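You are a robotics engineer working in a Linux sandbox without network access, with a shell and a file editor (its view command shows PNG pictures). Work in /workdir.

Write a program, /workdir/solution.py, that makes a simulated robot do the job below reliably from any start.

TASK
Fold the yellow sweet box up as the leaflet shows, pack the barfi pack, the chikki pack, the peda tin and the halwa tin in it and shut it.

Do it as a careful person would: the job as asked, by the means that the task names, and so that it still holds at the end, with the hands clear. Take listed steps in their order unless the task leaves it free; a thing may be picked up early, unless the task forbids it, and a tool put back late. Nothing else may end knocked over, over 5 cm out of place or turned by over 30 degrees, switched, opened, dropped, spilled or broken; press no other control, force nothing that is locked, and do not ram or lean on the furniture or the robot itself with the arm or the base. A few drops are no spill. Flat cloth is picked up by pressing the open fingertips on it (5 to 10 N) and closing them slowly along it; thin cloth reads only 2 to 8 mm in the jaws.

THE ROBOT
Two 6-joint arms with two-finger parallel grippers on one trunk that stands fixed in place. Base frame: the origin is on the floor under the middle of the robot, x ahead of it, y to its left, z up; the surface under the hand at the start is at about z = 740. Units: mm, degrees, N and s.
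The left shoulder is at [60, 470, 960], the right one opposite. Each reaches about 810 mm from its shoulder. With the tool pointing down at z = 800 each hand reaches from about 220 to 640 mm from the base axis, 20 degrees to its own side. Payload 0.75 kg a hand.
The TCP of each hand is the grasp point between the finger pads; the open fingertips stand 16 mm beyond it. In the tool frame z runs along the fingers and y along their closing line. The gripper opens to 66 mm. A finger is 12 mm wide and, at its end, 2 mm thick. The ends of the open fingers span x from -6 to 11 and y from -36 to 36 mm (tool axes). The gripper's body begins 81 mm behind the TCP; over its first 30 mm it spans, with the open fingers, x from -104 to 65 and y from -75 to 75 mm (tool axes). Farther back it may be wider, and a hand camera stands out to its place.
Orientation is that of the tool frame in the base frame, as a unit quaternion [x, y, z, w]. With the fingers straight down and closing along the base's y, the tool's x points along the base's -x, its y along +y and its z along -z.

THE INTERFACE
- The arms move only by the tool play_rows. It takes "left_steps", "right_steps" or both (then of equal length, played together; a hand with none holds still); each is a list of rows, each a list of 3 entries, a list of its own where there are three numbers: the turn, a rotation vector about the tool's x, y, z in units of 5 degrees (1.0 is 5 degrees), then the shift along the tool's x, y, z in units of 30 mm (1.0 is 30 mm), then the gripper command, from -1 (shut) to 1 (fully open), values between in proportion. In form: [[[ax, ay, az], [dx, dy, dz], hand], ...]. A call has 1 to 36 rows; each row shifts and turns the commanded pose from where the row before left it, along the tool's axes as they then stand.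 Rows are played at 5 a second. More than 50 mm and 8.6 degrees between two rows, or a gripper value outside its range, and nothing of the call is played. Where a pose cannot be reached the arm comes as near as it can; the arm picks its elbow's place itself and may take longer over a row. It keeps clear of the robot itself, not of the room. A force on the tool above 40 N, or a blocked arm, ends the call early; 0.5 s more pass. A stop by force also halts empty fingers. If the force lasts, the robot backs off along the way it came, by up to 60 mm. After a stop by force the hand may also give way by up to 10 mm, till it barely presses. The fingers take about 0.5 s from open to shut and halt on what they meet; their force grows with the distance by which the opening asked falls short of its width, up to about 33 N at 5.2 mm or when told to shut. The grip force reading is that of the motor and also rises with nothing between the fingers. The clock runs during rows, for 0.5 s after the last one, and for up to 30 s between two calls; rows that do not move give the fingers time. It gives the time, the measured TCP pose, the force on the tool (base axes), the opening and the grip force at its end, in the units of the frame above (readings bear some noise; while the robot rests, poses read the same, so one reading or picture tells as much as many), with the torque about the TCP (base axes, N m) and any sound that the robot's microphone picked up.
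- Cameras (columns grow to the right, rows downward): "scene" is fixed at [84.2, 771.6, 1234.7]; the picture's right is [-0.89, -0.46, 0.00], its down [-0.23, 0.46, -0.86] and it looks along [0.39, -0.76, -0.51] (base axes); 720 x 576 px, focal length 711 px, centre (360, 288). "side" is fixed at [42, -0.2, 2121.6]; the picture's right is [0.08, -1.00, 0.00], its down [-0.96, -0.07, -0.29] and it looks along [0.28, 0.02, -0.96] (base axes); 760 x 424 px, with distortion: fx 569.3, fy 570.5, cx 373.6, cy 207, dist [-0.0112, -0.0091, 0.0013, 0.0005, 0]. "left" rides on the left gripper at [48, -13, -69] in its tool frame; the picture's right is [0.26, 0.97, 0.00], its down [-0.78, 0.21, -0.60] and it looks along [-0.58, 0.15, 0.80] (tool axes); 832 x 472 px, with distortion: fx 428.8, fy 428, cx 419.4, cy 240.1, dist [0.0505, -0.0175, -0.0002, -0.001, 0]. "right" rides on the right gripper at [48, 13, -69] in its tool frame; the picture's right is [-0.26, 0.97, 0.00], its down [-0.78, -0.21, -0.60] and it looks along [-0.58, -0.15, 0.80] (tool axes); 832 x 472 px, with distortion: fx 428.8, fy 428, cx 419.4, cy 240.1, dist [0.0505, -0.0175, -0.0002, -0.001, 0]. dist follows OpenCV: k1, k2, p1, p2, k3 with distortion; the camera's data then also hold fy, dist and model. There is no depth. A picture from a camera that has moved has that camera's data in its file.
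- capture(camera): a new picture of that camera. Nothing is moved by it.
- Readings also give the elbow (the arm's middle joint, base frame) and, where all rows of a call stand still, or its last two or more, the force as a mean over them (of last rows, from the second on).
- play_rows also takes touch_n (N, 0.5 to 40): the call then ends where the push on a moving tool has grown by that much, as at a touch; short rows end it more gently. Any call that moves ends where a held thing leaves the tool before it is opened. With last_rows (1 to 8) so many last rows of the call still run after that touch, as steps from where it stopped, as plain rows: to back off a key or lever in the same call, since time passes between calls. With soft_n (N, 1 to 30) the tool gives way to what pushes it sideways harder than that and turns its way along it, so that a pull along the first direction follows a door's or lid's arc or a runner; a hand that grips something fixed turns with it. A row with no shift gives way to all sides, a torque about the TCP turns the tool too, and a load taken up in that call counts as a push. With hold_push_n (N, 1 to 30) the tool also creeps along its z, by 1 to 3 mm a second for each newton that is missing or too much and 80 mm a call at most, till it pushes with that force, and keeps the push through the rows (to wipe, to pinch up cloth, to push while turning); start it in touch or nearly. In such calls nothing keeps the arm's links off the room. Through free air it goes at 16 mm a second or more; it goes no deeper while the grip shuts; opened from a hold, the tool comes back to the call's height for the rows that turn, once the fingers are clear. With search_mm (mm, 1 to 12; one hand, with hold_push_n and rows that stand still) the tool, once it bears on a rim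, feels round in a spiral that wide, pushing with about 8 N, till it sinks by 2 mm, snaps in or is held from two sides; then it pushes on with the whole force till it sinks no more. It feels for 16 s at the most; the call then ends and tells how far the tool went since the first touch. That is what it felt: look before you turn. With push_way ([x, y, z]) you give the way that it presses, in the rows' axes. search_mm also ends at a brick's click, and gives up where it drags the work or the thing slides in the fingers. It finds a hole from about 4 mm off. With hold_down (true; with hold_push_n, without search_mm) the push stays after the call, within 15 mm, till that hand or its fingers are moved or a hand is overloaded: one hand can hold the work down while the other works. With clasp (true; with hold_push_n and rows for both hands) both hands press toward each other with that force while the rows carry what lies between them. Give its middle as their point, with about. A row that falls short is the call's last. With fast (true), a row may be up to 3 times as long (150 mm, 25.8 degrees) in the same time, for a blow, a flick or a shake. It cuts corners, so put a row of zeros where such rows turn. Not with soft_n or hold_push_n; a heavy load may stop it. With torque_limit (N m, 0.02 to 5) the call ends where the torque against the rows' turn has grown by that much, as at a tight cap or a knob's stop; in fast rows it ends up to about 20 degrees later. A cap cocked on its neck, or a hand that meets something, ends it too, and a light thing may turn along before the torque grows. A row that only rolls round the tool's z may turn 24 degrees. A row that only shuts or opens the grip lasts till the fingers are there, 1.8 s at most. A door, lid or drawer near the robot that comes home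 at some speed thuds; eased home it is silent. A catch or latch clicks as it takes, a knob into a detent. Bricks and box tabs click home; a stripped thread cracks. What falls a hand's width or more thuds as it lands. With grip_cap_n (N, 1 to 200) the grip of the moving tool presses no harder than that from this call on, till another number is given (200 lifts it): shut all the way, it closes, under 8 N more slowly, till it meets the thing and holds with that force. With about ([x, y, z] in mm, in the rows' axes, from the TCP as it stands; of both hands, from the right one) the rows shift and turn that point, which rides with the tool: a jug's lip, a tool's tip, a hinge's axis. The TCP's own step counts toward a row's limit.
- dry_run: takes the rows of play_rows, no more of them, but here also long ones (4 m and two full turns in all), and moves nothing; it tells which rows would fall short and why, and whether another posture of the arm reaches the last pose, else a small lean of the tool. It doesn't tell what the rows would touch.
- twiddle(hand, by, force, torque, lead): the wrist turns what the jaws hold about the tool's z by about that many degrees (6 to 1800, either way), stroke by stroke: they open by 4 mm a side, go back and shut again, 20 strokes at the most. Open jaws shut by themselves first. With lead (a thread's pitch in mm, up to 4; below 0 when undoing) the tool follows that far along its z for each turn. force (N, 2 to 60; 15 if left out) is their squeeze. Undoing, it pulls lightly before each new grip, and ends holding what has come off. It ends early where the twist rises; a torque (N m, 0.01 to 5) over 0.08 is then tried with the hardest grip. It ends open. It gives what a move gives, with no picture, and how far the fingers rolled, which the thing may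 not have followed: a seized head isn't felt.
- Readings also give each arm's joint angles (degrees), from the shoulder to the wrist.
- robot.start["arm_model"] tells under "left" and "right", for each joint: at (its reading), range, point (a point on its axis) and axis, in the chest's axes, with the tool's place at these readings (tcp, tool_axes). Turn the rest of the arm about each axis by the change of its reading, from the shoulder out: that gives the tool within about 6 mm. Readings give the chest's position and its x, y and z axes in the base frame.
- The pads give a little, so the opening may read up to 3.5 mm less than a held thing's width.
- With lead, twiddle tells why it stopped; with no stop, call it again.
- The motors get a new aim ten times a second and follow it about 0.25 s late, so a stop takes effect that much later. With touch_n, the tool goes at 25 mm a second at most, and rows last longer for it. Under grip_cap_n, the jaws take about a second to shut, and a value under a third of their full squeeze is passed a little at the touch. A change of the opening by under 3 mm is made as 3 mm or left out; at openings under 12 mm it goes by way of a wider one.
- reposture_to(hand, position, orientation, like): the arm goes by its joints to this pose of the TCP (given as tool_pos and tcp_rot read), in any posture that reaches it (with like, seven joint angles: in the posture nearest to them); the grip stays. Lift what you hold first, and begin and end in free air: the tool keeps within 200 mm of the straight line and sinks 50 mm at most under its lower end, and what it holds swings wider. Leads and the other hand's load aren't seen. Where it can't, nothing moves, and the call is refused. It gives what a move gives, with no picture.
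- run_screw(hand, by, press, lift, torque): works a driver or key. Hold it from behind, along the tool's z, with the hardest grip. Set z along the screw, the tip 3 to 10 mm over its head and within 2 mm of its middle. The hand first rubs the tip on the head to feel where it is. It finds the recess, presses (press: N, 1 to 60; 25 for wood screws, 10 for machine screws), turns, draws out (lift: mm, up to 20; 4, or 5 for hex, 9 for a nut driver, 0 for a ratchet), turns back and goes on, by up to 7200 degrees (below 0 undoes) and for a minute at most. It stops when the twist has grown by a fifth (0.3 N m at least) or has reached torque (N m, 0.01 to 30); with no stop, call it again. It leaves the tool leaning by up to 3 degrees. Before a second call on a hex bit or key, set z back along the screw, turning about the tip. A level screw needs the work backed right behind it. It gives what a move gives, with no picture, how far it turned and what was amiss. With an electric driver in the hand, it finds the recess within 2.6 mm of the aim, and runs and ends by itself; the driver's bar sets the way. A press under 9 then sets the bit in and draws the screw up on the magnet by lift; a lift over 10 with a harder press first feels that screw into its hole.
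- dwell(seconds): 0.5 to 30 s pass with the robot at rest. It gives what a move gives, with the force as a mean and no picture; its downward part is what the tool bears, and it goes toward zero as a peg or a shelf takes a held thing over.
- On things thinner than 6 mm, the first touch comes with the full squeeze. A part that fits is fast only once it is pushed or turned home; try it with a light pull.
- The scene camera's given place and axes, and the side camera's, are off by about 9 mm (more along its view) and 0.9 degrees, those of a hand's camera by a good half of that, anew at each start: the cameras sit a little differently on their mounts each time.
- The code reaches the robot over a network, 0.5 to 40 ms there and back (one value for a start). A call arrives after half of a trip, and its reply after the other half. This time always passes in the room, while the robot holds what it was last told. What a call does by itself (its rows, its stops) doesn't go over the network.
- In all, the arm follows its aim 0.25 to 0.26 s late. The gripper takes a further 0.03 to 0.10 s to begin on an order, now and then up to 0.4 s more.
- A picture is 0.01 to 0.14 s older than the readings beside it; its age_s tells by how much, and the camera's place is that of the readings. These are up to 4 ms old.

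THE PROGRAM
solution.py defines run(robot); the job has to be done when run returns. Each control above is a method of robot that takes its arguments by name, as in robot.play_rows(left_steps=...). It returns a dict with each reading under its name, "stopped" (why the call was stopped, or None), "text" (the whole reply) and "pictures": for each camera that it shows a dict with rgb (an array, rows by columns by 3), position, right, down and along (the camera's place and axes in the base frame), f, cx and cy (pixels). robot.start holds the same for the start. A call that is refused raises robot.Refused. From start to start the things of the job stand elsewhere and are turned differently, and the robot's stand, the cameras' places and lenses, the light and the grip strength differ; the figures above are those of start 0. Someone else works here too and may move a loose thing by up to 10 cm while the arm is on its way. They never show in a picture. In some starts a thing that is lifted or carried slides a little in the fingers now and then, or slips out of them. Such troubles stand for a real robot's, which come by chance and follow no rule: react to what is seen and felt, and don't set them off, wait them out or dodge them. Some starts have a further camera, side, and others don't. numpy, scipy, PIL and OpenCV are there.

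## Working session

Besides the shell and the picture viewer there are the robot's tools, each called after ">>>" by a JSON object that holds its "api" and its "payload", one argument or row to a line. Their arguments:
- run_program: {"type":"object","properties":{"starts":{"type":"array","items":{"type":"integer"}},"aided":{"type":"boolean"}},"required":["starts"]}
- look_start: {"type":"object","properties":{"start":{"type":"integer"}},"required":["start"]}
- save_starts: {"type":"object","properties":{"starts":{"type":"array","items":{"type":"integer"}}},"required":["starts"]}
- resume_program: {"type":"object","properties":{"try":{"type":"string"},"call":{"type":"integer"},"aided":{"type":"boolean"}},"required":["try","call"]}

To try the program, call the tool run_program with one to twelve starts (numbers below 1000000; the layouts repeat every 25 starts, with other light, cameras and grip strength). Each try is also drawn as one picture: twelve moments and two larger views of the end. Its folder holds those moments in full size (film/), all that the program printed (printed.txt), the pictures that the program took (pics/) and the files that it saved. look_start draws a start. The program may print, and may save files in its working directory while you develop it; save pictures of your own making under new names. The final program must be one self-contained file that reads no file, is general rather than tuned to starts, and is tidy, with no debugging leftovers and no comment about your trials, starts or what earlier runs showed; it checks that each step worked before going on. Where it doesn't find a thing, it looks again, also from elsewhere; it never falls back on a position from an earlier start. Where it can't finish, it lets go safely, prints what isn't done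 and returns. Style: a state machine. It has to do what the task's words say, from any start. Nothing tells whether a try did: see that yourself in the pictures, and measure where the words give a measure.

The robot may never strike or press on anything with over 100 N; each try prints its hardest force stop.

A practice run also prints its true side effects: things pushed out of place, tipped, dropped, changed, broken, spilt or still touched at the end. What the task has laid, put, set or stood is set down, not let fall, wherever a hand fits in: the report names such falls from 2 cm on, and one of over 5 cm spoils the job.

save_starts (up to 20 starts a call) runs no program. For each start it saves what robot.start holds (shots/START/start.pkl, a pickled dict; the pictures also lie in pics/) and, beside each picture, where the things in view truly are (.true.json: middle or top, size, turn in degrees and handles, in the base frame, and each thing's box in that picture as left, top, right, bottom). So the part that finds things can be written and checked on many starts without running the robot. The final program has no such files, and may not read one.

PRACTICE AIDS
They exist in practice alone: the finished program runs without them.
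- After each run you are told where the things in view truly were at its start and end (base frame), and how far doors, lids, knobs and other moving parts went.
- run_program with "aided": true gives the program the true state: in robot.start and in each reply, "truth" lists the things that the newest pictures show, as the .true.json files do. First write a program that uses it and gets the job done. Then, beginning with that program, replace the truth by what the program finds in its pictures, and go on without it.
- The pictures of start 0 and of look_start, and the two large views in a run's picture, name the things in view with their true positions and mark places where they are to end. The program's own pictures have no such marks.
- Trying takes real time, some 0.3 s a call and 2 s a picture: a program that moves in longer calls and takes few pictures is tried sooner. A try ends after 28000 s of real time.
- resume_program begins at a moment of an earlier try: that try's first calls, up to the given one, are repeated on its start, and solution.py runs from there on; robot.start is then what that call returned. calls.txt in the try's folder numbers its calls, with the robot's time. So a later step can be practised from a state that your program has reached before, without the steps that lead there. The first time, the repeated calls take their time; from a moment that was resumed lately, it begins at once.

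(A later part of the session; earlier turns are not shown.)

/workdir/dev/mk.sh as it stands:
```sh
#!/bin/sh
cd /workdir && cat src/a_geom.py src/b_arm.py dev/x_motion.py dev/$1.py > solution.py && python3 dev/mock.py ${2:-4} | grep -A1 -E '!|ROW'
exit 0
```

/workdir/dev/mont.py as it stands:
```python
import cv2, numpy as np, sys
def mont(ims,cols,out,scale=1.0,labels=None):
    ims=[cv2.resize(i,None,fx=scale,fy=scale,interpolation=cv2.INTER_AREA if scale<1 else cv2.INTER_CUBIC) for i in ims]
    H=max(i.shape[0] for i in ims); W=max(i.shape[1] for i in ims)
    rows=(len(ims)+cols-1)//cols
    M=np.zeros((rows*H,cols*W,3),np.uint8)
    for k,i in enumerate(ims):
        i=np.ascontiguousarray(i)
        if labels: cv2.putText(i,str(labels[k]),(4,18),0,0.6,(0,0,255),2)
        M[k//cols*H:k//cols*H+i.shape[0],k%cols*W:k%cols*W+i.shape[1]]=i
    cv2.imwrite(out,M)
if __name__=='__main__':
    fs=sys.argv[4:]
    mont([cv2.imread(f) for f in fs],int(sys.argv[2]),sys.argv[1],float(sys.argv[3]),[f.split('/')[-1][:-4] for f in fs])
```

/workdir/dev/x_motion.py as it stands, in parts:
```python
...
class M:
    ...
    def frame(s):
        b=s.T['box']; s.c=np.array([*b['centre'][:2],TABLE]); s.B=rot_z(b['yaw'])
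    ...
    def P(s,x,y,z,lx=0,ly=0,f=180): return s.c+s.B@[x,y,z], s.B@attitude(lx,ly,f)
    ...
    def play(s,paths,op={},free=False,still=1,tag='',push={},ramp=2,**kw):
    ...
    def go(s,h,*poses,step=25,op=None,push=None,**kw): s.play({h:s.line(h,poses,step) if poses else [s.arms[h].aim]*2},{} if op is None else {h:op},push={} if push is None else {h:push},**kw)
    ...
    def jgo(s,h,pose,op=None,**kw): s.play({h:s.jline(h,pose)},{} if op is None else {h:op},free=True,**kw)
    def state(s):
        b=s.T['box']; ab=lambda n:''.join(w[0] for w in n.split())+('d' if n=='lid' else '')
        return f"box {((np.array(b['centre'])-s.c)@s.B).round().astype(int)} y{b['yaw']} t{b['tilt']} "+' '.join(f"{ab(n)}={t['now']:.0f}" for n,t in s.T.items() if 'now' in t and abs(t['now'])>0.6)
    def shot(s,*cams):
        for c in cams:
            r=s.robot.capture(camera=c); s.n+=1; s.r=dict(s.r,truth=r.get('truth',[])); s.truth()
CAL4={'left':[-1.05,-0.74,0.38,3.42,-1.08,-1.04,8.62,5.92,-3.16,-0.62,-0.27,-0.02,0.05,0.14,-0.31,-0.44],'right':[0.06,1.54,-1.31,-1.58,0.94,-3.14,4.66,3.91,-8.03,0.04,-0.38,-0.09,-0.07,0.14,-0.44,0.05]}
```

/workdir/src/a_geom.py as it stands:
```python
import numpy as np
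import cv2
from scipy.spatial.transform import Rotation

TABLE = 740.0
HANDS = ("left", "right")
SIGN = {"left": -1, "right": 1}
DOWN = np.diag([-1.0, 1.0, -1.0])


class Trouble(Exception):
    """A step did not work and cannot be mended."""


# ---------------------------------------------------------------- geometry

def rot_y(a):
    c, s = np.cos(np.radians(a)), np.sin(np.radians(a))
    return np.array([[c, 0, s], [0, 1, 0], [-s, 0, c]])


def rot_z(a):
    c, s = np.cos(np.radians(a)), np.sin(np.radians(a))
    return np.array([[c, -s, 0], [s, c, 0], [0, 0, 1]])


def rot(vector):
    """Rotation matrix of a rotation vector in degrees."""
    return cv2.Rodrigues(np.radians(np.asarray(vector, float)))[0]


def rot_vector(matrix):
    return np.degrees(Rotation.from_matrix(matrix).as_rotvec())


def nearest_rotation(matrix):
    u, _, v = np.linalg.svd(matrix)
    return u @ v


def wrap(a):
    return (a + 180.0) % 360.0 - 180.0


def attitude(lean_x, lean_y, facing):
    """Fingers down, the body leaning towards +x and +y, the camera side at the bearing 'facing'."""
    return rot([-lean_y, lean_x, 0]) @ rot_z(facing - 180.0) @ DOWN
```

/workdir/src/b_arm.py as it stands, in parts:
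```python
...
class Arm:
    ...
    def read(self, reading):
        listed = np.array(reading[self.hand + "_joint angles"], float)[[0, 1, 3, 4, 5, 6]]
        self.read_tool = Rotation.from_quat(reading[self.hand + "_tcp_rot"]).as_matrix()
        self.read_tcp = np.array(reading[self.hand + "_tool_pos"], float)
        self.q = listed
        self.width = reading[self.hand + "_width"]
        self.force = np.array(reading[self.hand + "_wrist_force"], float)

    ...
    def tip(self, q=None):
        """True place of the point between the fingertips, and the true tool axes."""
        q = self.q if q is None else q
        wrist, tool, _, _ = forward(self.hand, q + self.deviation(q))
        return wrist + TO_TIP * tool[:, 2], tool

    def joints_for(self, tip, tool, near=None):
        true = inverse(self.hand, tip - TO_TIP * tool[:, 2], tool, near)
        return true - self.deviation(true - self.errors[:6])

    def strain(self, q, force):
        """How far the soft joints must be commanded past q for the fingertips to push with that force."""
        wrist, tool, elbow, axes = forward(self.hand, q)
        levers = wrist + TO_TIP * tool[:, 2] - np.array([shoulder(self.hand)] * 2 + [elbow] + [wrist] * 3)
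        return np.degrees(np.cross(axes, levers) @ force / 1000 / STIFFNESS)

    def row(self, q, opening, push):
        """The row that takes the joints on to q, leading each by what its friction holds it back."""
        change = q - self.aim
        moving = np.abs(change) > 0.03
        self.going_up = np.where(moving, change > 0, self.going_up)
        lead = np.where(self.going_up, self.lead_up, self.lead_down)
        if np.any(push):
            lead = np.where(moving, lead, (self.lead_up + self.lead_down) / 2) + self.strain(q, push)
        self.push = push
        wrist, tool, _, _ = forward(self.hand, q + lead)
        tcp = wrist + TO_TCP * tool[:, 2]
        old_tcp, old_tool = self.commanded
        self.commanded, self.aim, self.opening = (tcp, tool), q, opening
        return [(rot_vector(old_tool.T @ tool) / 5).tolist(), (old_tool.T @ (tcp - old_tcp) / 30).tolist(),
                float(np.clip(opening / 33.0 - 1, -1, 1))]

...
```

View /workdir/v/a.png

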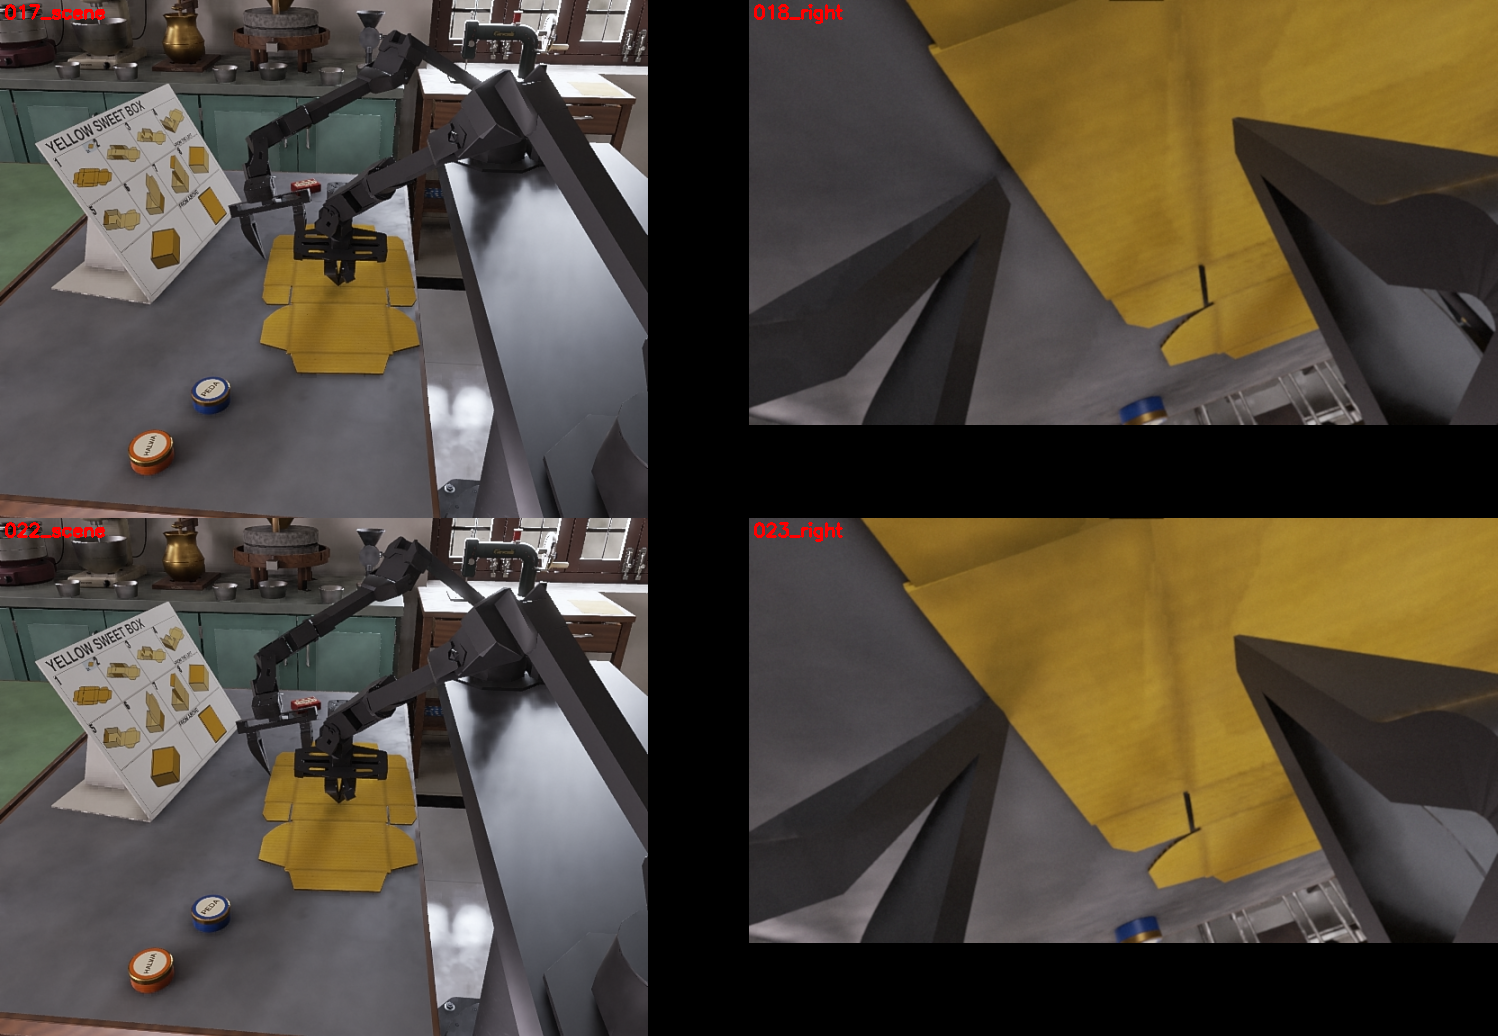

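```bash
cd /workdir && python3 dev/mont.py v/a.png 2 0.8 runs/009_start4/pics/013_right.png runs/009_start4/pics/019_right.png runs/009_start4/pics/020_scene.png runs/009_start4/pics/032_right.png
```

```text
(no output)
```

View /workdir/v/a.png

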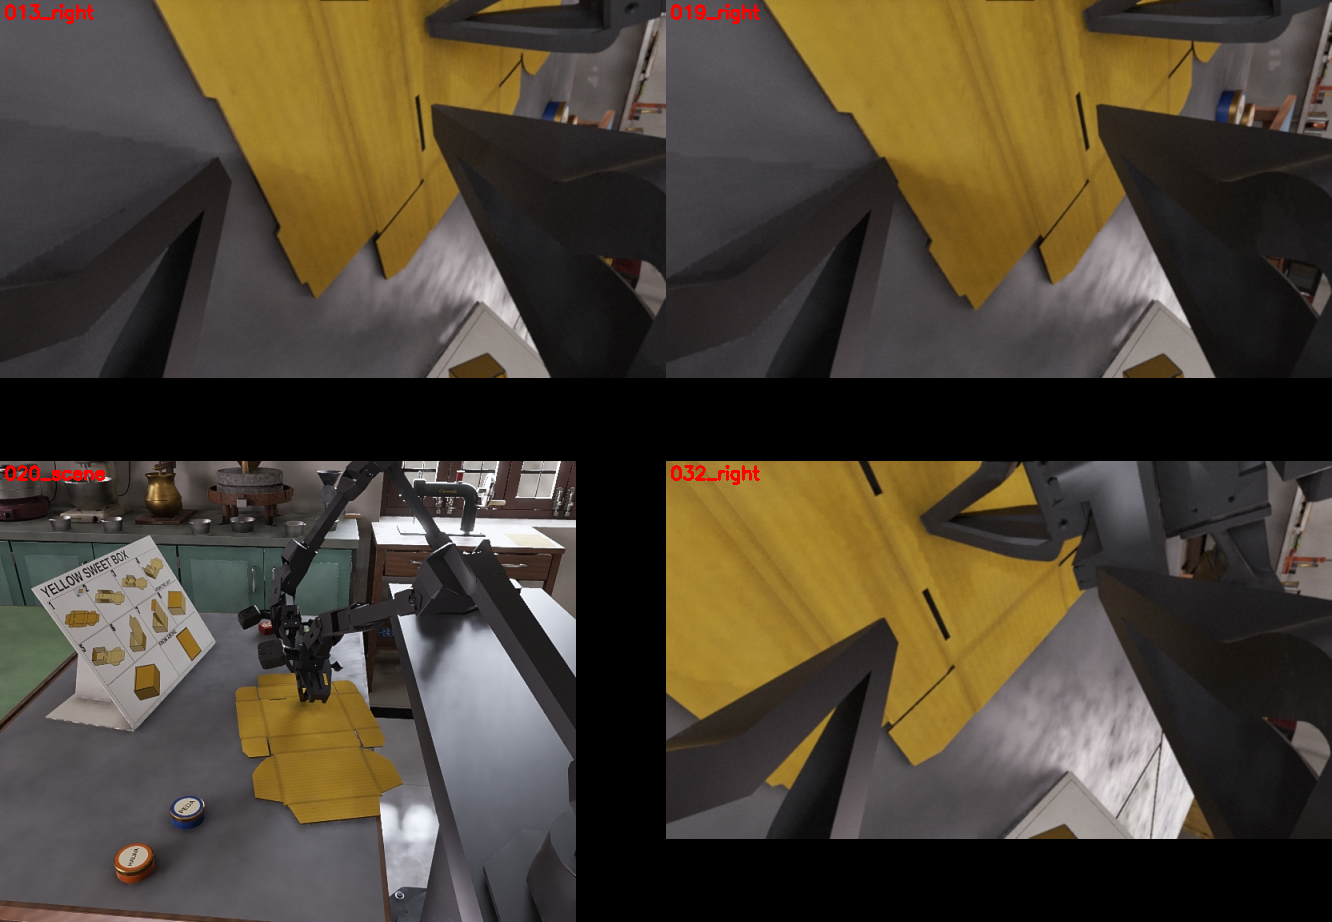

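```bash
cd /workdir && cat > dev/e3.py <<'EOF'
def run(robot):
    m=M(robot); m.frame(); P=m.P
    for h in HANDS: m.arms[h].errors=np.array(CAL4[h])
    L,R='left','right'
    def F(y,z,ly,x=0,op=66):
        p,Rm=P(x,y,z,-15,ly,180); s=np.sign((Rm[:,1]@m.B)[1]); return p+s*op/2*Rm[:,1],Rm
    H=(-10,35,180)
    m.jgo(R,F(-190,50,0),op=66,tag='near')
    m.jgo(L,P(0,-20,50,*H),op=0,tag=None)
    m.go(L,P(0,-20,12,*H),free=True,tag='near')
    m.go(L,P(0,-20,4.5,*H),step=4,tag='touch')
    m.go(L,push=(0,0,-20),tag='press')
    for ly,N in ((-8,8),(5,8)):
        m.go(R,F(-186,14,ly),free=True,tag='near')
        m.go(R,F(-186,1.5,ly),step=4,tag='table')
        m.go(R,push=(0,0,-3),tag='table')
        m.go(R,F(-177,1.5,ly),step=3,push=(0,N,0),tag='edge')
        arc=lambda a:F(-71.6-100*np.cos(np.radians(a)),1.5+105*np.sin(np.radians(a)),ly)
        for a in (6,12,18,24,30):
            m.go(R,arc(a),step=4,push=(0,N*np.cos(np.radians(a)),N*np.sin(np.radians(a))),tag='arc%d'%a)
            m.shot('right'); print('    ',m.state())
        m.go(R,F(-200,60,ly),step=8,tag='off',push=(0,0,0))
        m.shot('scene')
        print(m.state())
EOF
dev/mk.sh e3
```

```text
(no output)
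```

>>> {"api": "run_program", "payload": {
  "starts": [4],
  "aided": true
}}

```text
start 4: the program ran to its end; ended at 40 s after 37 calls; force stops 0; side effects: sweet box is still touched; picture: runs/010_start4/film.png
truly, at the start (base frame, mm): yellow sweet box middle [381.0, -28.0, 741.0], turned 13.0 degrees; barfi pack middle [377.0, -422.0, 751.0], turned -134.0 degrees; yellow sweet box inside top [381.0, -26.0, 743.0], turned 13.0 degrees; chikki pack middle [495.0, -452.0, 750.0], turned -146.0 degrees; peda tin middle [536.0, 279.0, 751.0], turned -115.0 degrees; halwa tin middle [580.0, 379.0, 751.0], turned -88.0 degrees; yellow sweet box lid middle [338.0, 157.0, 741.0], turned to -0.0 degrees (shut 90.0, open 0.0); yellow sweet box back wall middle [359.0, 67.0, 741.0], turned to -0.0 degrees (shut 90.0, open 0.0); yellow sweet box left lid wing middle [243.0, 137.0, 741.0], turned to 0.0 degrees (shut 90.0, open 0.0); yellow sweet box left front ear middle [300.0, -147.0, 741.0], turned to -0.0 degrees (shut 90.0, open 0.0); yellow sweet box left back ear middle [255.0, 42.0, 741.0], turned to 0.0 degrees (shut 90.0, open 0.0); yellow sweet box lid flap middle [318.0, 242.0, 741.0], turned to 0.0 degrees (shut 90.0, open 0.0); yellow sweet box front wall middle [404.0, -122.0, 741.0], turned to -0.0 degrees (shut 90.0, open 0.0); yellow sweet box right lid wing middle [431.0, 182.0, 741.0], turned to 0.0 degrees (shut 90.0, open 0.0); yellow sweet box wall top middle [410.0, -150.0, 741.0], turned to -0.0 degrees (shut 90.0, open 0.0); yellow sweet box inner wall middle [417.0, -178.0, 741.0], turned to -0.0 degrees (shut 90.0, open 0.0)
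truly, at the end (base frame, mm): yellow sweet box middle [380.0, -25.0, 741.0], turned 13.0 degrees; barfi pack middle [377.0, -422.0, 751.0], turned -134.0 degrees; yellow sweet box inside top [380.0, -24.0, 743.0], turned 13.0 degrees; chikki pack middle [495.0, -452.0, 750.0], turned -146.0 degrees; peda tin middle [536.0, 279.0, 751.0], turned -115.0 degrees; halwa tin middle [580.0, 379.0, 751.0], turned -88.0 degrees; yellow sweet box inner wall middle [416.0, -176.0, 742.0], turned to -0.0 degrees (shut 90.0, open 0.0); yellow sweet box wall top middle [409.0, -148.0, 742.0], turned to 0.4 degrees (shut 90.0, open 0.0); yellow sweet box front wall middle [403.0, -120.0, 741.0], turned to 0.0 degrees (shut 90.0, open 0.0); yellow sweet box left side middle [276.0, -50.0, 741.0], turned to 0.0 degrees (shut 90.0, open 0.0); yellow sweet box back wall middle [358.0, 69.0, 741.0], turned to 0.0 degrees (shut 90.0, open 0.0); yellow sweet box right side middle [484.0, -1.0, 741.0], turned to 0.0 degrees (shut 90.0, open 0.0); yellow sweet box left front ear middle [298.0, -145.0, 742.0], turned to 0.0 degrees (shut 90.0, open 0.0); yellow sweet box right front ear middle [507.0, -95.0, 742.0], turned to 0.0 degrees (shut 90.0, open 0.0); yellow sweet box left back ear middle [254.0, 44.0, 742.0], turned to 0.0 degrees (shut 90.0, open 0.0); yellow sweet box right back ear middle [462.0, 94.0, 742.0], turned to 0.0 degrees (shut 90.0, open 0.0)
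truly, parts that move: yellow sweet box lid turns from 90 (shut) to 0 (open) degrees: -0 at the start, -0 to -0 on the way, -0 at the end; yellow sweet box back wall turns from 90 (shut) to 0 (open) degrees: -0 at the start, -0 to -0 on the way, 0 at the end; yellow sweet box left lid wing turns from 90 (shut) to 0 (open) degrees: 0 at the start, 0 to 0 on the way, 0 at the end; yellow sweet box left front ear turns from 90 (shut) to 0 (open) degrees: -0 at the start, -0 to -0 on the way, 0 at the end; yellow sweet box left back ear turns from 90 (shut) to 0 (open) degrees: 0 at the start, 0 to 0 on the way, 0 at the end; yellow sweet box lid flap turns from 90 (shut) to 0 (open) degrees: 0 at the start, 0 to 0 on the way, 0 at the end; yellow sweet box front wall turns from 90 (shut) to 0 (open) degrees: -0 at the start, -0.1 to -0 on the way, 0 at the end; yellow sweet box right lid wing turns from 90 (shut) to 0 (open) degrees: 0 at the start, 0 to 0 on the way, 0 at the end
0 4] box [0 0 1] y13.0 t0 
3 near l tip [ -0.2 -21.4  13.5] err [-0.2 -1.4  1.6] F [-3  8  3] box [0 0 1] y13.0 t0 
4 touch l tip [  0.1 -21.4   5.6] err [ 0.1 -1.4  1.1] F [-2  3  2] box [0 0 1] y13.0 t0 
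5 press l tip [ -0.2 -19.1   3.6] err [-0.2  0.8 -0.8] F [  3 -11  15] box [0 1 1] y13.0 t0 
6 near r tip [  -0.7 -151.5   19.9] err [-0.1  1.8  1.3] F [2 0 3] box [0 1 1] y13.0 t0 
7 table r tip [  -0.5 -153.5    6. ] err [ 0.1 -0.2 -0.1] F [1 1 3] box [0 1 1] y13.0 t0 
8 table r tip [  -2.4 -154.5    5.1] err [-1.8 -1.2 -1. ] F [0 0 0] box [0 1 1] y13.0 t0 
9 edge r tip [  -2.8 -131.7    8.6] err [-2.2 12.6  2.6] F [ 0  0 -1] box [0 2 1] y13.0 t0 
10 arc6 r tip [  -1.9 -127.2   19.5] err [-1.3 11.2  2.5] F [-1 -1 -2] box [0 2 1] y13.0 t0 
     box [0 2 1] y13.0 t0 
12 arc12 r tip [  -0.6 -124.2   30.8] err [ 0.  12.5  2.9] F [ 2  1 -2] box [-1  2  1] y13.0 t0 
     box [-1  2  1] y13.0 t0 
14 arc18 r tip [  -1.3 -121.2   43.1] err [-0.7 12.8  4.5] F [-1  0 -2] box [-1  2  1] y13.0 t0 
     box [-1  2  1] y13.0 t0 
16 arc24 r tip [   1.2 -115.8   55.8] err [ 1.8 14.4  7. ] F [ 5  3 -2] box [-1  2  1] y13.0 t0 
     box [-1  2  1] y13.0 t0 
18 arc30 r tip [  -1.  -113.2   65.1] err [-0.5 12.3  6.5] F [-3 -1 -2] box [-1  2  1] y13.0 t0 
     box [-1  2  1] y13.0 t0 
20 off r tip [   1.8 -166.2   66.1] err [2.4 1.1 1.5] F [ 7  4 -4] box [-1  2  1] y13.0 t0 
box [-1  2  1] y13.0 t0 
22 near r tip [   0.3 -153.8   10.3] err [-0.1 -0.7 -0.9] F [-6 -4  2] box [-1  2  1] y13.0 t0 
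23 table r tip [   3.9 -150.4    4.6] err [3.5 2.7 5.9] F [-5 -4 13] box [-1  2  1] y13.0 t0 
24 table r tip [   3.8 -150.8    4.4] err [3.4 2.3 5.7] F [ 0 -1  8] box [-1  2  1] y13.0 t0 
25 edge r tip [  -1.2 -127.9    5.2] err [-1.6 16.3  6.5] F [-3 -2  2] box [0 3 1] y13.0 t0 
26 arc6 r tip [   0.4 -122.    13.3] err [-0.  16.1  3.6] F [ 4  2 -1] box [0 3 1] y13.0 t0 
     box [0 3 1] y13.0 t0 
28 arc12 r tip [  -0.3 -121.6   24.1] err [-0.7 15.   3.6] F [ 0 -1  0] box [0 3 1] y13.0 t0 
     box [0 3 1] y13.0 t0 
30 arc18 r tip [   0.6 -118.5   35.3] err [ 0.2 15.3  4.2] F [ 3  1 -1] box [0 3 1] y13.0 t0 
     box [0 3 1] y13.0 t0 
32 arc24 r tip [  -0.  -114.7   46.3] err [-0.4 15.3  4.9] F [-2 -1 -3] box [0 3 1] y13.0 t0 
     box [0 3 1] y13.0 t0 
34 arc30 r tip [  -0.3 -111.6   56.7] err [-0.7 13.8  5.5] F [-2  0 -2] box [0 3 1] y13.0 t0 
     box [0 3 1] y13.0 t0 
36 off r tip [   0.4 -167.6   58.1] err [ 0.1 -0.5  0.9] F [ 8  3 -3] box [0 3 1] y13.0 t0 
box [0 3 1] y13.0 t0
```

```bash
cd /workdir && cat > dev/e3.py <<'EOF'
def run(robot):
    m=M(robot); m.frame(); P=m.P
    for h in HANDS: m.arms[h].errors=np.array(CAL4[h])
    L,R='left','right'
    def F(y,z,ly,x=0,op=66):
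        p,Rm=P(x,y,z,-15,ly,180); s=np.sign((Rm[:,1]@m.B)[1]); return p+s*op/2*Rm[:,1],Rm
    H=(-10,35,180)
    m.jgo(R,F(-190,50,-12),op=66,tag='near')
    m.jgo(L,P(0,-20,50,*H),op=0,tag=None)
    m.go(L,P(0,-20,12,*H),free=True,tag=None)
    m.go(L,P(0,-20,4.5,*H),step=4,tag=None)
    m.go(L,push=(0,0,-20),tag='press')
    for ly,N in ((-12,9),):
        m.go(R,F(-186,14,ly),free=True,tag='near')
        m.go(R,F(-186,1.5,ly),step=4,tag='table')
        m.go(R,push=(0,0,-5),tag='table')
        m.go(R,F(-175,1.5,ly),step=3,push=(0,0,-5),tag='edge')
        m.go(R,push=(0,N,-5),tag='edge')
        arc=lambda a:F(-71.6-103*np.cos(np.radians(a)),1.5+105*np.sin(np.radians(a)),ly)
        for a in (4,8,12,18,24,30,36,42):
            m.go(R,arc(a),step=4,push=(0,N*np.cos(np.radians(a)),-N*np.sin(np.radians(a))*0),tag='arc%d'%a)
            m.shot('right'); print('    ',m.state())
        m.go(R,F(-200,70,ly),step=8,tag='off',push=(0,0,0))
        m.shot('scene')
        print(m.state())
EOF
dev/mk.sh e3
```

```text
(no output)
```

>>> {"api": "run_program", "payload": {
  "starts": [4],
  "aided": true
}}

```text
start 4: the program ran to its end; ended at 32 s after 28 calls; force stops 0; side effects: sweet box is still touched; picture: runs/011_start4/film.png
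truly, at the start (base frame, mm): yellow sweet box middle [381.0, -28.0, 741.0], turned 13.0 degrees; barfi pack middle [377.0, -422.0, 751.0], turned -134.0 degrees; yellow sweet box inside top [381.0, -26.0, 743.0], turned 13.0 degrees; chikki pack middle [495.0, -452.0, 750.0], turned -146.0 degrees; peda tin middle [536.0, 279.0, 751.0], turned -115.0 degrees; halwa tin middle [580.0, 379.0, 751.0], turned -88.0 degrees; yellow sweet box lid middle [338.0, 157.0, 741.0], turned to -0.0 degrees (shut 90.0, open 0.0); yellow sweet box back wall middle [359.0, 67.0, 741.0], turned to -0.0 degrees (shut 90.0, open 0.0); yellow sweet box left lid wing middle [243.0, 137.0, 741.0], turned to 0.0 degrees (shut 90.0, open 0.0); yellow sweet box left front ear middle [300.0, -147.0, 741.0], turned to -0.0 degrees (shut 90.0, open 0.0); yellow sweet box left back ear middle [255.0, 42.0, 741.0], turned to 0.0 degrees (shut 90.0, open 0.0); yellow sweet box lid flap middle [318.0, 242.0, 741.0], turned to 0.0 degrees (shut 90.0, open 0.0); yellow sweet box front wall middle [404.0, -122.0, 741.0], turned to -0.0 degrees (shut 90.0, open 0.0); yellow sweet box right lid wing middle [431.0, 182.0, 741.0], turned to 0.0 degrees (shut 90.0, open 0.0); yellow sweet box wall top middle [410.0, -150.0, 741.0], turned to -0.0 degrees (shut 90.0, open 0.0); yellow sweet box inner wall middle [417.0, -178.0, 741.0], turned to -0.0 degrees (shut 90.0, open 0.0)
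truly, at the end (base frame, mm): yellow sweet box middle [380.0, -25.0, 741.0], turned 14.0 degrees; barfi pack middle [377.0, -422.0, 751.0], turned -134.0 degrees; yellow sweet box inside top [380.0, -23.0, 743.0], turned 14.0 degrees; chikki pack middle [495.0, -452.0, 750.0], turned -146.0 degrees; peda tin middle [536.0, 279.0, 751.0], turned -115.0 degrees; halwa tin middle [580.0, 379.0, 751.0], turned -88.0 degrees; yellow sweet box front wall middle [404.0, -119.0, 741.0], turned to 0.0 degrees (shut 90.0, open 0.0); yellow sweet box inner wall middle [417.0, -175.0, 742.0], turned to 0.5 degrees (shut 90.0, open 0.0); yellow sweet box wall top middle [411.0, -147.0, 742.0], turned to 0.3 degrees (shut 90.0, open 0.0); yellow sweet box left side middle [276.0, -50.0, 742.0], turned to 0.2 degrees (shut 90.0, open 0.0); yellow sweet box back wall middle [357.0, 70.0, 741.0], turned to 0.0 degrees (shut 90.0, open 0.0); yellow sweet box right side middle [485.0, 1.0, 741.0], turned to 0.0 degrees (shut 90.0, open 0.0); yellow sweet box left front ear middle [300.0, -145.0, 742.0], turned to 0.0 degrees (shut 90.0, open 0.0); yellow sweet box right front ear middle [508.0, -94.0, 742.0], turned to 0.0 degrees (shut 90.0, open 0.0); yellow sweet box left back ear middle [253.0, 44.0, 742.0], turned to 0.0 degrees (shut 90.0, open 0.0); yellow sweet box right back ear middle [461.0, 95.0, 742.0], turned to 0.0 degrees (shut 90.0, open 0.0)
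truly, parts that move: yellow sweet box lid turns from 90 (shut) to 0 (open) degrees: -0 at the start, -0 to -0 on the way, -0 at the end; yellow sweet box back wall turns from 90 (shut) to 0 (open) degrees: -0 at the start, -0 to -0 on the way, 0 at the end; yellow sweet box left lid wing turns from 90 (shut) to 0 (open) degrees: 0 at the start, 0 to 0 on the way, 0 at the end; yellow sweet box left front ear turns from 90 (shut) to 0 (open) degrees: -0 at the start, -0 to -0 on the way, 0 at the end; yellow sweet box left back ear turns from 90 (shut) to 0 (open) degrees: 0 at the start, 0 to 0 on the way, 0 at the end; yellow sweet box lid flap turns from 90 (shut) to 0 (open) degrees: 0 at the start, 0 to 0 on the way, 0 at the end; yellow sweet box front wall turns from 90 (shut) to 0 (open) degrees: -0 at the start, -0 to 3.4 on the way, 0 at the end; yellow sweet box right lid wing turns from 90 (shut) to 0 (open) degrees: 0 at the start, 0 to 0 on the way, 0 at the end
1 near r tip [  -0.9 -156.8   59.1] err [-0.   0.9  2.3] F [2 0 4] box [0 0 1] y13.0 t0 
5 press l tip [ -0.8 -19.6   3. ] err [-0.8  0.4 -1.5] F [  3 -11  18] box [0 1 1] y13.0 t0 
6 near r tip [   0.6 -154.2   22.6] err [ 1.5 -0.5  1.8] F [1 1 3] box [0 1 1] y13.0 t0 
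7 table r tip [  -1.3 -153.1    7.8] err [-0.4  0.6 -0.5] F [1 0 4] box [0 1 1] y13.0 t0 
8 table r tip [  -3.  -153.8    6.8] err [-2.2 -0.1 -1.5] F [3 0 1] box [0 1 1] y13.0 t0 
9 edge r tip [  -3.2 -154.3    5.5] err [ -2.3 -11.6  -2.8] F [-9 -8 17] box [0 1 1] y13.0 t0 
10 edge r tip [  -5.1 -142.7    6.6] err [-4.3 -0.  -1.7] F [-6 -7  3] box [0 2 1] y13.0 t0 
11 arc4 r tip [  -3.5 -142.6    9.4] err [-2.6 -0.5 -6.3] F [ 1 -4 -3] box [1 3 1] y14.0 t0 fw=1
     box [1 3 1] y14.0 t0 fw=1
13 arc8 r tip [  -3.1 -141.4   18.6] err [-2.2 -0.1 -4.3] F [ 1 -4 -2] box [1 3 1] y14.0 t0 fw=3 wt=3 iw=3
     box [1 3 1] y14.0 t0 fw=3 wt=3 iw=3
15 arc12 r tip [  -6.8 -125.1   28.9] err [-5.9 15.  -1.2] F [ 2  2 -3] box [1 3 1] y14.0 t0 
     box [1 3 1] y14.0 t0 
17 arc18 r tip [  -4.4 -123.6   42.5] err [-3.5 13.7  1.7] F [ 1  1 -1] box [1 3 1] y14.0 t0 
     box [1 3 1] y14.0 t0 
19 arc24 r tip [  -2.2 -119.4   52.4] err [-1.3 14.   1.4] F [ 3  1 -1] box [1 3 1] y14.0 t0 
     box [1 3 1] y14.0 t0 
21 arc30 r tip [  -4.3 -115.    61.7] err [-3.4 13.5  0.9] F [ 2  1 -2] box [1 3 1] y14.0 t0 
     box [1 3 1] y14.0 t0 
23 arc36 r tip [  -5.9 -109.7   70.6] err [-5.  12.9  0.6] F [ 1  0 -1] box [1 3 1] y14.0 t0 
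     box [1 3 1] y14.0 t0 
25 arc42 r tip [  -5.3 -104.8   79.6] err [-4.4 11.   1.1] F [-1 -1 -2] box [1 3 1] y14.0 t0 
     box [1 3 1] y14.0 t0 
27 off r tip [  -1.2 -166.3   77.3] err [-0.3  1.4  0.5] F [ 7  3 -2] box [0 3 1] y14.0 t0 
box [0 3 1] y14.0 t0
```

```bash
cd /workdir && cat > dev/e3.py <<'EOF'
def run(robot):
    m=M(robot); m.frame(); P=m.P
    for h in HANDS: m.arms[h].errors=np.array(CAL4[h])
    L,R='left','right'
    def F(y,z,ly,x=0,op=66):
        p,Rm=P(x,y,z,-15,ly,180); s=np.sign((Rm[:,1]@m.B)[1]); return p+s*op/2*Rm[:,1],Rm
    H=(-10,35,180)
    m.jgo(R,F(-190,50,-12),op=66,tag='near')
    m.jgo(L,P(0,-20,50,*H),op=0,tag=None)
    m.go(L,P(0,-20,12,*H),free=True,tag=None)
    m.go(L,P(0,-20,4.5,*H),step=4,tag=None)
    m.go(L,push=(0,0,-20),tag='press')
    for ly,N in ((-12,9),):
        m.go(R,F(-182,14,ly),free=True,tag='near')
        m.go(R,F(-182,1.5,ly),step=4,tag='table')
        m.go(R,push=(0,0,-4),tag='table')
        m.go(R,push=(0,N,-4),tag='edge')
        m.go(R,F(-176,1.5,ly),step=3,tag='edge')
        arc=lambda a:F(-71.6-103*np.cos(np.radians(a)),1.5+105*np.sin(np.radians(a)),ly)
        a_=m.arms[R]
        m.play({R:[a_.joints_for(*arc(a),a_.aim) for a in (10,22,34)]},push={R:(0,N,0)},ramp=1,still=0,tag='arc')
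        m.shot('right'); print('    ',m.state())
        m.go(R,F(-200,70,ly),step=8,tag='off',push=(0,0,0))
        m.shot('scene')
        print(m.state())
EOF
dev/mk.sh e3
```

```text
(no output)
```

>>> {"api": "run_program", "payload": {
  "starts": [4],
  "aided": true
}}

```text
start 4: the program ran to its end; ended at 22 s after 14 calls; force stops 0; side effects: sweet box is still touched; picture: runs/012_start4/film.png
truly, at the start (base frame, mm): yellow sweet box middle [381.0, -28.0, 741.0], turned 13.0 degrees; barfi pack middle [377.0, -422.0, 751.0], turned -134.0 degrees; yellow sweet box inside top [381.0, -26.0, 743.0], turned 13.0 degrees; chikki pack middle [495.0, -452.0, 750.0], turned -146.0 degrees; peda tin middle [536.0, 279.0, 751.0], turned -115.0 degrees; halwa tin middle [580.0, 379.0, 751.0], turned -88.0 degrees; yellow sweet box lid middle [338.0, 157.0, 741.0], turned to -0.0 degrees (shut 90.0, open 0.0); yellow sweet box back wall middle [359.0, 67.0, 741.0], turned to -0.0 degrees (shut 90.0, open 0.0); yellow sweet box left lid wing middle [243.0, 137.0, 741.0], turned to 0.0 degrees (shut 90.0, open 0.0); yellow sweet box left front ear middle [300.0, -147.0, 741.0], turned to -0.0 degrees (shut 90.0, open 0.0); yellow sweet box left back ear middle [255.0, 42.0, 741.0], turned to 0.0 degrees (shut 90.0, open 0.0); yellow sweet box lid flap middle [318.0, 242.0, 741.0], turned to 0.0 degrees (shut 90.0, open 0.0); yellow sweet box front wall middle [404.0, -122.0, 741.0], turned to -0.0 degrees (shut 90.0, open 0.0); yellow sweet box right lid wing middle [431.0, 182.0, 741.0], turned to 0.0 degrees (shut 90.0, open 0.0); yellow sweet box wall top middle [410.0, -150.0, 741.0], turned to -0.0 degrees (shut 90.0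, open 0.0); yellow sweet box inner wall middle [417.0, -178.0, 741.0], turned to -0.0 degrees (shut 90.0, open 0.0)
truly, at the end (base frame, mm): yellow sweet box middle [381.0, -26.0, 741.0], turned 14.0 degrees; barfi pack middle [377.0, -422.0, 751.0], turned -134.0 degrees; yellow sweet box inside top [380.0, -24.0, 743.0], turned 14.0 degrees; chikki pack middle [495.0, -452.0, 750.0], turned -146.0 degrees; peda tin middle [536.0, 279.0, 751.0], turned -115.0 degrees; halwa tin middle [580.0, 379.0, 751.0], turned -88.0 degrees; yellow sweet box front wall middle [403.0, -120.0, 742.0], turned to 0.0 degrees (shut 90.0, open 0.0); yellow sweet box inner wall middle [417.0, -176.0, 742.0], turned to 0.4 degrees (shut 90.0, open 0.0); yellow sweet box wall top middle [410.0, -148.0, 742.0], turned to 0.3 degrees (shut 90.0, open 0.0); yellow sweet box left side middle [276.0, -51.0, 741.0], turned to 0.0 degrees (shut 90.0, open 0.0); yellow sweet box back wall middle [358.0, 69.0, 741.0], turned to 0.0 degrees (shut 90.0, open 0.0); yellow sweet box right side middle [485.0, -1.0, 741.0], turned to 0.0 degrees (shut 90.0, open 0.0); yellow sweet box left front ear middle [299.0, -146.0, 742.0], turned to 0.0 degrees (shut 90.0, open 0.0); yellow sweet box right front ear middle [507.0, -95.0, 742.0], turned to 0.0 degrees (shut 90.0, open 0.0); yellow sweet box left back ear middle [254.0, 43.0, 742.0], turned to 0.0 degrees (shut 90.0, open 0.0); yellow sweet box right back ear middle [462.0, 93.0, 741.0], turned to 0.0 degrees (shut 90.0, open 0.0)
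truly, parts that move: yellow sweet box lid turns from 90 (shut) to 0 (open) degrees: -0 at the start, -0 to -0 on the way, -0 at the end; yellow sweet box back wall turns from 90 (shut) to 0 (open) degrees: -0 at the start, -0 to -0 on the way, 0 at the end; yellow sweet box left lid wing turns from 90 (shut) to 0 (open) degrees: 0 at the start, 0 to 0 on the way, 0 at the end; yellow sweet box left front ear turns from 90 (shut) to 0 (open) degrees: -0 at the start, -0 to -0 on the way, 0 at the end; yellow sweet box left back ear turns from 90 (shut) to 0 (open) degrees: 0 at the start, 0 to 0 on the way, 0 at the end; yellow sweet box lid flap turns from 90 (shut) to 0 (open) degrees: 0 at the start, 0 to 0 on the way, 0 at the end; yellow sweet box front wall turns from 90 (shut) to 0 (open) degrees: -0 at the start, -0 to -0 on the way, 0 at the end; yellow sweet box right lid wing turns from 90 (shut) to 0 (open) degrees: 0 at the start, 0 to 0 on the way, 0 at the end
1 near r tip [  -1.2 -156.6   58.9] err [-0.3  1.1  2.1] F [2 0 4] box [0 0 1] y13.0 t0 
5 press l tip [ -0.2 -19.5   3.7] err [-0.2  0.5 -0.7] F [  5 -14  19] box [0 1 1] y13.0 t0 
6 near r tip [  -1.4 -148.9   21.5] err [-0.5  0.8  0.7] F [-4 -3  3] box [0 1 1] y13.0 t0 
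7 table r tip [   0.1 -147.6    9. ] err [0.9 2.1 0.7] F [-2 -1  3] box [0 1 1] y13.0 t0 
8 table r tip [  -2.5 -149.8    6.7] err [-1.7 -0.  -1.7] F [ 0  0 -1] box [0 1 1] y13.0 t0 
9 edge r tip [  -5.8 -143.5    6.8] err [-4.9  6.2 -1.5] F [ 0 -3  2] box [0 2 1] y13.0 t0 
10 edge r tip [  -5.  -143.4    6.3] err [-4.1  0.3 -2. ] F [-3 -5  0] box [0 2 1] y13.0 t0 
11 arc r tip [  -4.5 -109.9   69.1] err [-3.6 14.8  2.1] F [ 0  1 -4] box [0 2 1] y14.0 t0 
     box [0 2 1] y14.0 t0 
13 off r tip [  -0.9 -166.7   77.5] err [0.  1.  0.7] F [ 7  4 -3] box [0 2 1] y14.0 t0 
box [0 2 1] y14.0 t0
```

```bash
cd /workdir && cat > dev/e3.py <<'EOF'
def run(robot):
    m=M(robot); m.frame(); P=m.P
    for h in HANDS: m.arms[h].errors=np.array(CAL4[h])
    L,R='left','right'
    def F(y,z,ly,lx,x=0,op=66):
        p,Rm=P(x,y,z,lx,ly,180); s=np.sign((Rm[:,1]@m.B)[1]); return p+s*op/2*Rm[:,1],Rm
    H=(-10,35,180)
    m.jgo(R,F(-190,50,-12,0),op=66,tag=None)
    m.jgo(L,P(0,-20,50,*H),op=0,tag=None)
    m.go(L,P(0,-20,12,*H),free=True,tag=None)
    m.go(L,P(0,-20,4.5,*H),step=4,tag=None)
    m.go(L,push=(0,0,-22),tag='press')
    m.shot('right')
    def rep(t):
        a=m.arms[R]; p,Rm=a.tip(); s=np.sign((Rm[:,1]@m.B)[1]); f=(p-s*33*Rm[:,1]-m.c)@m.B
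        A=np.radians(np.cumsum([m.T[n]['now'] for n in ('front wall','wall top','inner wall')]))
        z=np.sin(A)@[51,6.8,47.6]; y=-71.6-np.cos(A)@[51,6.8,47.6]
        print(t,'f',f,'edge %.1f %.1f'%(y,z),'dz %.1f'%(f[2]-z),[m.T[n]['now'] for n in ('front wall','wall top','inner wall')],(a.force@m.B).round().astype(int))
        return f[1]-y
    for ly,lx,N in ((-8,0,5),(-8,0,14),(-25,0,9)):
        print('---',ly,lx,N); m.frame()
        m.go(R,F(-182,14,ly,lx),free=True,tag=None)
        m.go(R,F(-182,1.,ly,lx),step=4,tag=None)
        m.go(R,push=(0,0,-4),tag=None); rep('table')
        m.go(R,F(-177,1.,ly,lx),push=(0,N,-4),tag=None); rep('edge')
        arc=lambda a:F(-71.6-105*np.cos(np.radians(a)),1.+105*np.sin(np.radians(a)),ly,lx)
        for a in (2,4,4,6,8,10,13,16,20,25):
            m.go(R,arc(a),step=4,push=(0,N,0),tag=None,still=0)
            if rep('arc%d'%a)>5: break
        m.go(R,F(-190,40,ly,lx),step=12,tag=None,push=(0,0,0))
EOF
dev/mk.sh e3
```

```text
(no output)
```

>>> {"api": "run_program", "payload": {
  "starts": [4],
  "aided": true
}}

```text
start 4: the program ran to its end; ended at 33 s after 24 calls; force stops 0; side effects: sweet box is still touched; picture: runs/013_start4/film.png
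truly, at the start (base frame, mm): yellow sweet box middle [381.0, -28.0, 741.0], turned 13.0 degrees; barfi pack middle [377.0, -422.0, 751.0], turned -134.0 degrees; yellow sweet box inside top [381.0, -26.0, 743.0], turned 13.0 degrees; chikki pack middle [495.0, -452.0, 750.0], turned -146.0 degrees; peda tin middle [536.0, 279.0, 751.0], turned -115.0 degrees; halwa tin middle [580.0, 379.0, 751.0], turned -88.0 degrees; yellow sweet box lid middle [338.0, 157.0, 741.0], turned to -0.0 degrees (shut 90.0, open 0.0); yellow sweet box back wall middle [359.0, 67.0, 741.0], turned to -0.0 degrees (shut 90.0, open 0.0); yellow sweet box left lid wing middle [243.0, 137.0, 741.0], turned to 0.0 degrees (shut 90.0, open 0.0); yellow sweet box left front ear middle [300.0, -147.0, 741.0], turned to -0.0 degrees (shut 90.0, open 0.0); yellow sweet box left back ear middle [255.0, 42.0, 741.0], turned to 0.0 degrees (shut 90.0, open 0.0); yellow sweet box lid flap middle [318.0, 242.0, 741.0], turned to 0.0 degrees (shut 90.0, open 0.0); yellow sweet box front wall middle [404.0, -122.0, 741.0], turned to -0.0 degrees (shut 90.0, open 0.0); yellow sweet box right lid wing middle [431.0, 182.0, 741.0], turned to 0.0 degrees (shut 90.0, open 0.0); yellow sweet box wall top middle [410.0, -150.0, 741.0], turned to -0.0 degrees (shut 90.0, open 0.0); yellow sweet box inner wall middle [417.0, -178.0, 741.0], turned to -0.0 degrees (shut 90.0, open 0.0)
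truly, at the end (base frame, mm): yellow sweet box middle [380.0, -26.0, 741.0], turned 13.0 degrees; barfi pack middle [377.0, -422.0, 751.0], turned -134.0 degrees; yellow sweet box inside top [380.0, -24.0, 743.0], turned 13.0 degrees; chikki pack middle [495.0, -452.0, 750.0], turned -146.0 degrees; peda tin middle [536.0, 279.0, 751.0], turned -115.0 degrees; halwa tin middle [580.0, 379.0, 751.0], turned -88.0 degrees; yellow sweet box inner wall middle [416.0, -176.0, 742.0], turned to -0.0 degrees (shut 90.0, open 0.0); yellow sweet box wall top middle [409.0, -148.0, 742.0], turned to -0.0 degrees (shut 90.0, open 0.0); yellow sweet box front wall middle [403.0, -120.0, 742.0], turned to 0.0 degrees (shut 90.0, open 0.0); yellow sweet box left side middle [276.0, -50.0, 741.0], turned to 0.0 degrees (shut 90.0, open 0.0); yellow sweet box back wall middle [358.0, 69.0, 741.0], turned to 0.0 degrees (shut 90.0, open 0.0); yellow sweet box right side middle [484.0, -1.0, 741.0], turned to 0.0 degrees (shut 90.0, open 0.0); yellow sweet box left front ear middle [298.0, -145.0, 742.0], turned to 0.0 degrees (shut 90.0, open 0.0); yellow sweet box right front ear middle [507.0, -96.0, 742.0], turned to 0.0 degrees (shut 90.0, open 0.0); yellow sweet box left back ear middle [254.0, 44.0, 742.0], turned to 0.0 degrees (shut 90.0, open 0.0); yellow sweet box right back ear middle [462.0, 93.0, 742.0], turned to 0.0 degrees (shut 90.0, open 0.0)
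truly, parts that move: yellow sweet box lid turns from 90 (shut) to 0 (open) degrees: -0 at the start, -0 to -0 on the way, -0 at the end; yellow sweet box back wall turns from 90 (shut) to 0 (open) degrees: -0 at the start, -0 to -0 on the way, 0 at the end; yellow sweet box left lid wing turns from 90 (shut) to 0 (open) degrees: 0 at the start, 0 to 0 on the way, 0 at the end; yellow sweet box left front ear turns from 90 (shut) to 0 (open) degrees: -0 at the start, -0 to -0 on the way, 0 at the end; yellow sweet box left back ear turns from 90 (shut) to 0 (open) degrees: 0 at the start, 0 to 0 on the way, 0 at the end; yellow sweet box lid flap turns from 90 (shut) to 0 (open) degrees: 0 at the start, 0 to 0 on the way, 0 at the end; yellow sweet box front wall turns from 90 (shut) to 0 (open) degrees: -0 at the start, -0 to -0 on the way, 0 at the end; yellow sweet box right lid wing turns from 90 (shut) to 0 (open) degrees: 0 at the start, 0 to 0 on the way, 0 at the end
5 press l tip [ -1.  -20.1   4.1] err [-1.  -0.1 -0.4] F [  3 -12  18] box [0 1 1] y13.0 t0 
--- -8 0 5
table f [  -1.  -181.7   -0.2] edge -177.0 0.0 dz -0.2 [0.0, -0.0, -0.0] [1 1 0]
edge f [  -3.6 -177.3   -1.4] edge -177.0 0.0 dz -1.4 [0.0, -0.0, -0.0] [-2 -4  1]
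arc2 f [  -5.2 -168.2    1.7] edge -177.0 0.0 dz 1.7 [0.0, -0.0, -0.0] [ 0  1 -5]
--- -8 0 14
table f [   0.2 -182.4    1.3] edge -177.0 0.0 dz 1.3 [0.0, -0.0, -0.0] [1 0 0]
edge f [  -8.9 -151.9    1.8] edge -177.0 0.0 dz 1.8 [0.0, -0.0, -0.0] [-4 -2  1]
arc2 f [  -6.9 -149.2    5.3] edge -177.0 0.0 dz 5.3 [0.0, -0.0, -0.0] [ 0  0 -5]
--- -25 0 9
table f [  -1.6 -183.5   -0.2] edge -177.0 0.0 dz -0.2 [0.0, -0.0, -0.0] [-2  1  1]
edge f [  -5.8 -167.3    0.8] edge -177.0 0.0 dz 0.8 [0.0, -0.0, -0.0] [-1 -1  0]
arc2 f [  -8.  -162.8    3.6] edge -177.0 0.0 dz 3.6 [0.0, -0.0, -0.0] [ 0 -1 -7]
```

```bash
cd /workdir && python3 - <<'EOF'
import re
s=open('src/b_arm.py').read()
old=s[s.index("        change = q - self.aim"):s.index("        self.push = push\n        wrist")]
new='''        strain = self.strain(q, push)
        change = np.where(np.abs(q - self.aim) > 0.03, q - self.aim, strain - self.strain(q, self.push))
        self.going_up = np.where(np.abs(change) > 0.03, change > 0, self.going_up)
        lead = np.where(self.going_up, self.lead_up, self.lead_down) + strain
'''
s=s.replace(old,new)
open('src/b_arm.py','w').write(s)
s=open('dev/e3.py').read()
s=s.replace("(0,0,-22)","(0,0,-17)").replace("""        m.go(R,F(-182,1.,ly,lx),step=4,tag=None)
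        m.go(R,push=(0,0,-4),tag=None); rep('table')
        m.go(R,F(-177,1.,ly,lx),push=(0,N,-4),tag=None); rep('edge')
""","""        m.go(R,F(-182,-1.4,ly,lx),step=4,tag=None); rep('down')
        m.go(R,push=(0,0,-5),tag=None); rep('table')
        m.go(R,F(-177,-1.4,ly,lx),push=(0,N,-5),tag=None); rep('edge')
        m.go(R,push=(0,N,-1),tag=None); rep('edge')
""").replace("1.+105*","-1.4+105*")
open('dev/e3.py','w').write(s)
EOF
dev/mk.sh e3
```

```text
(no output)
```

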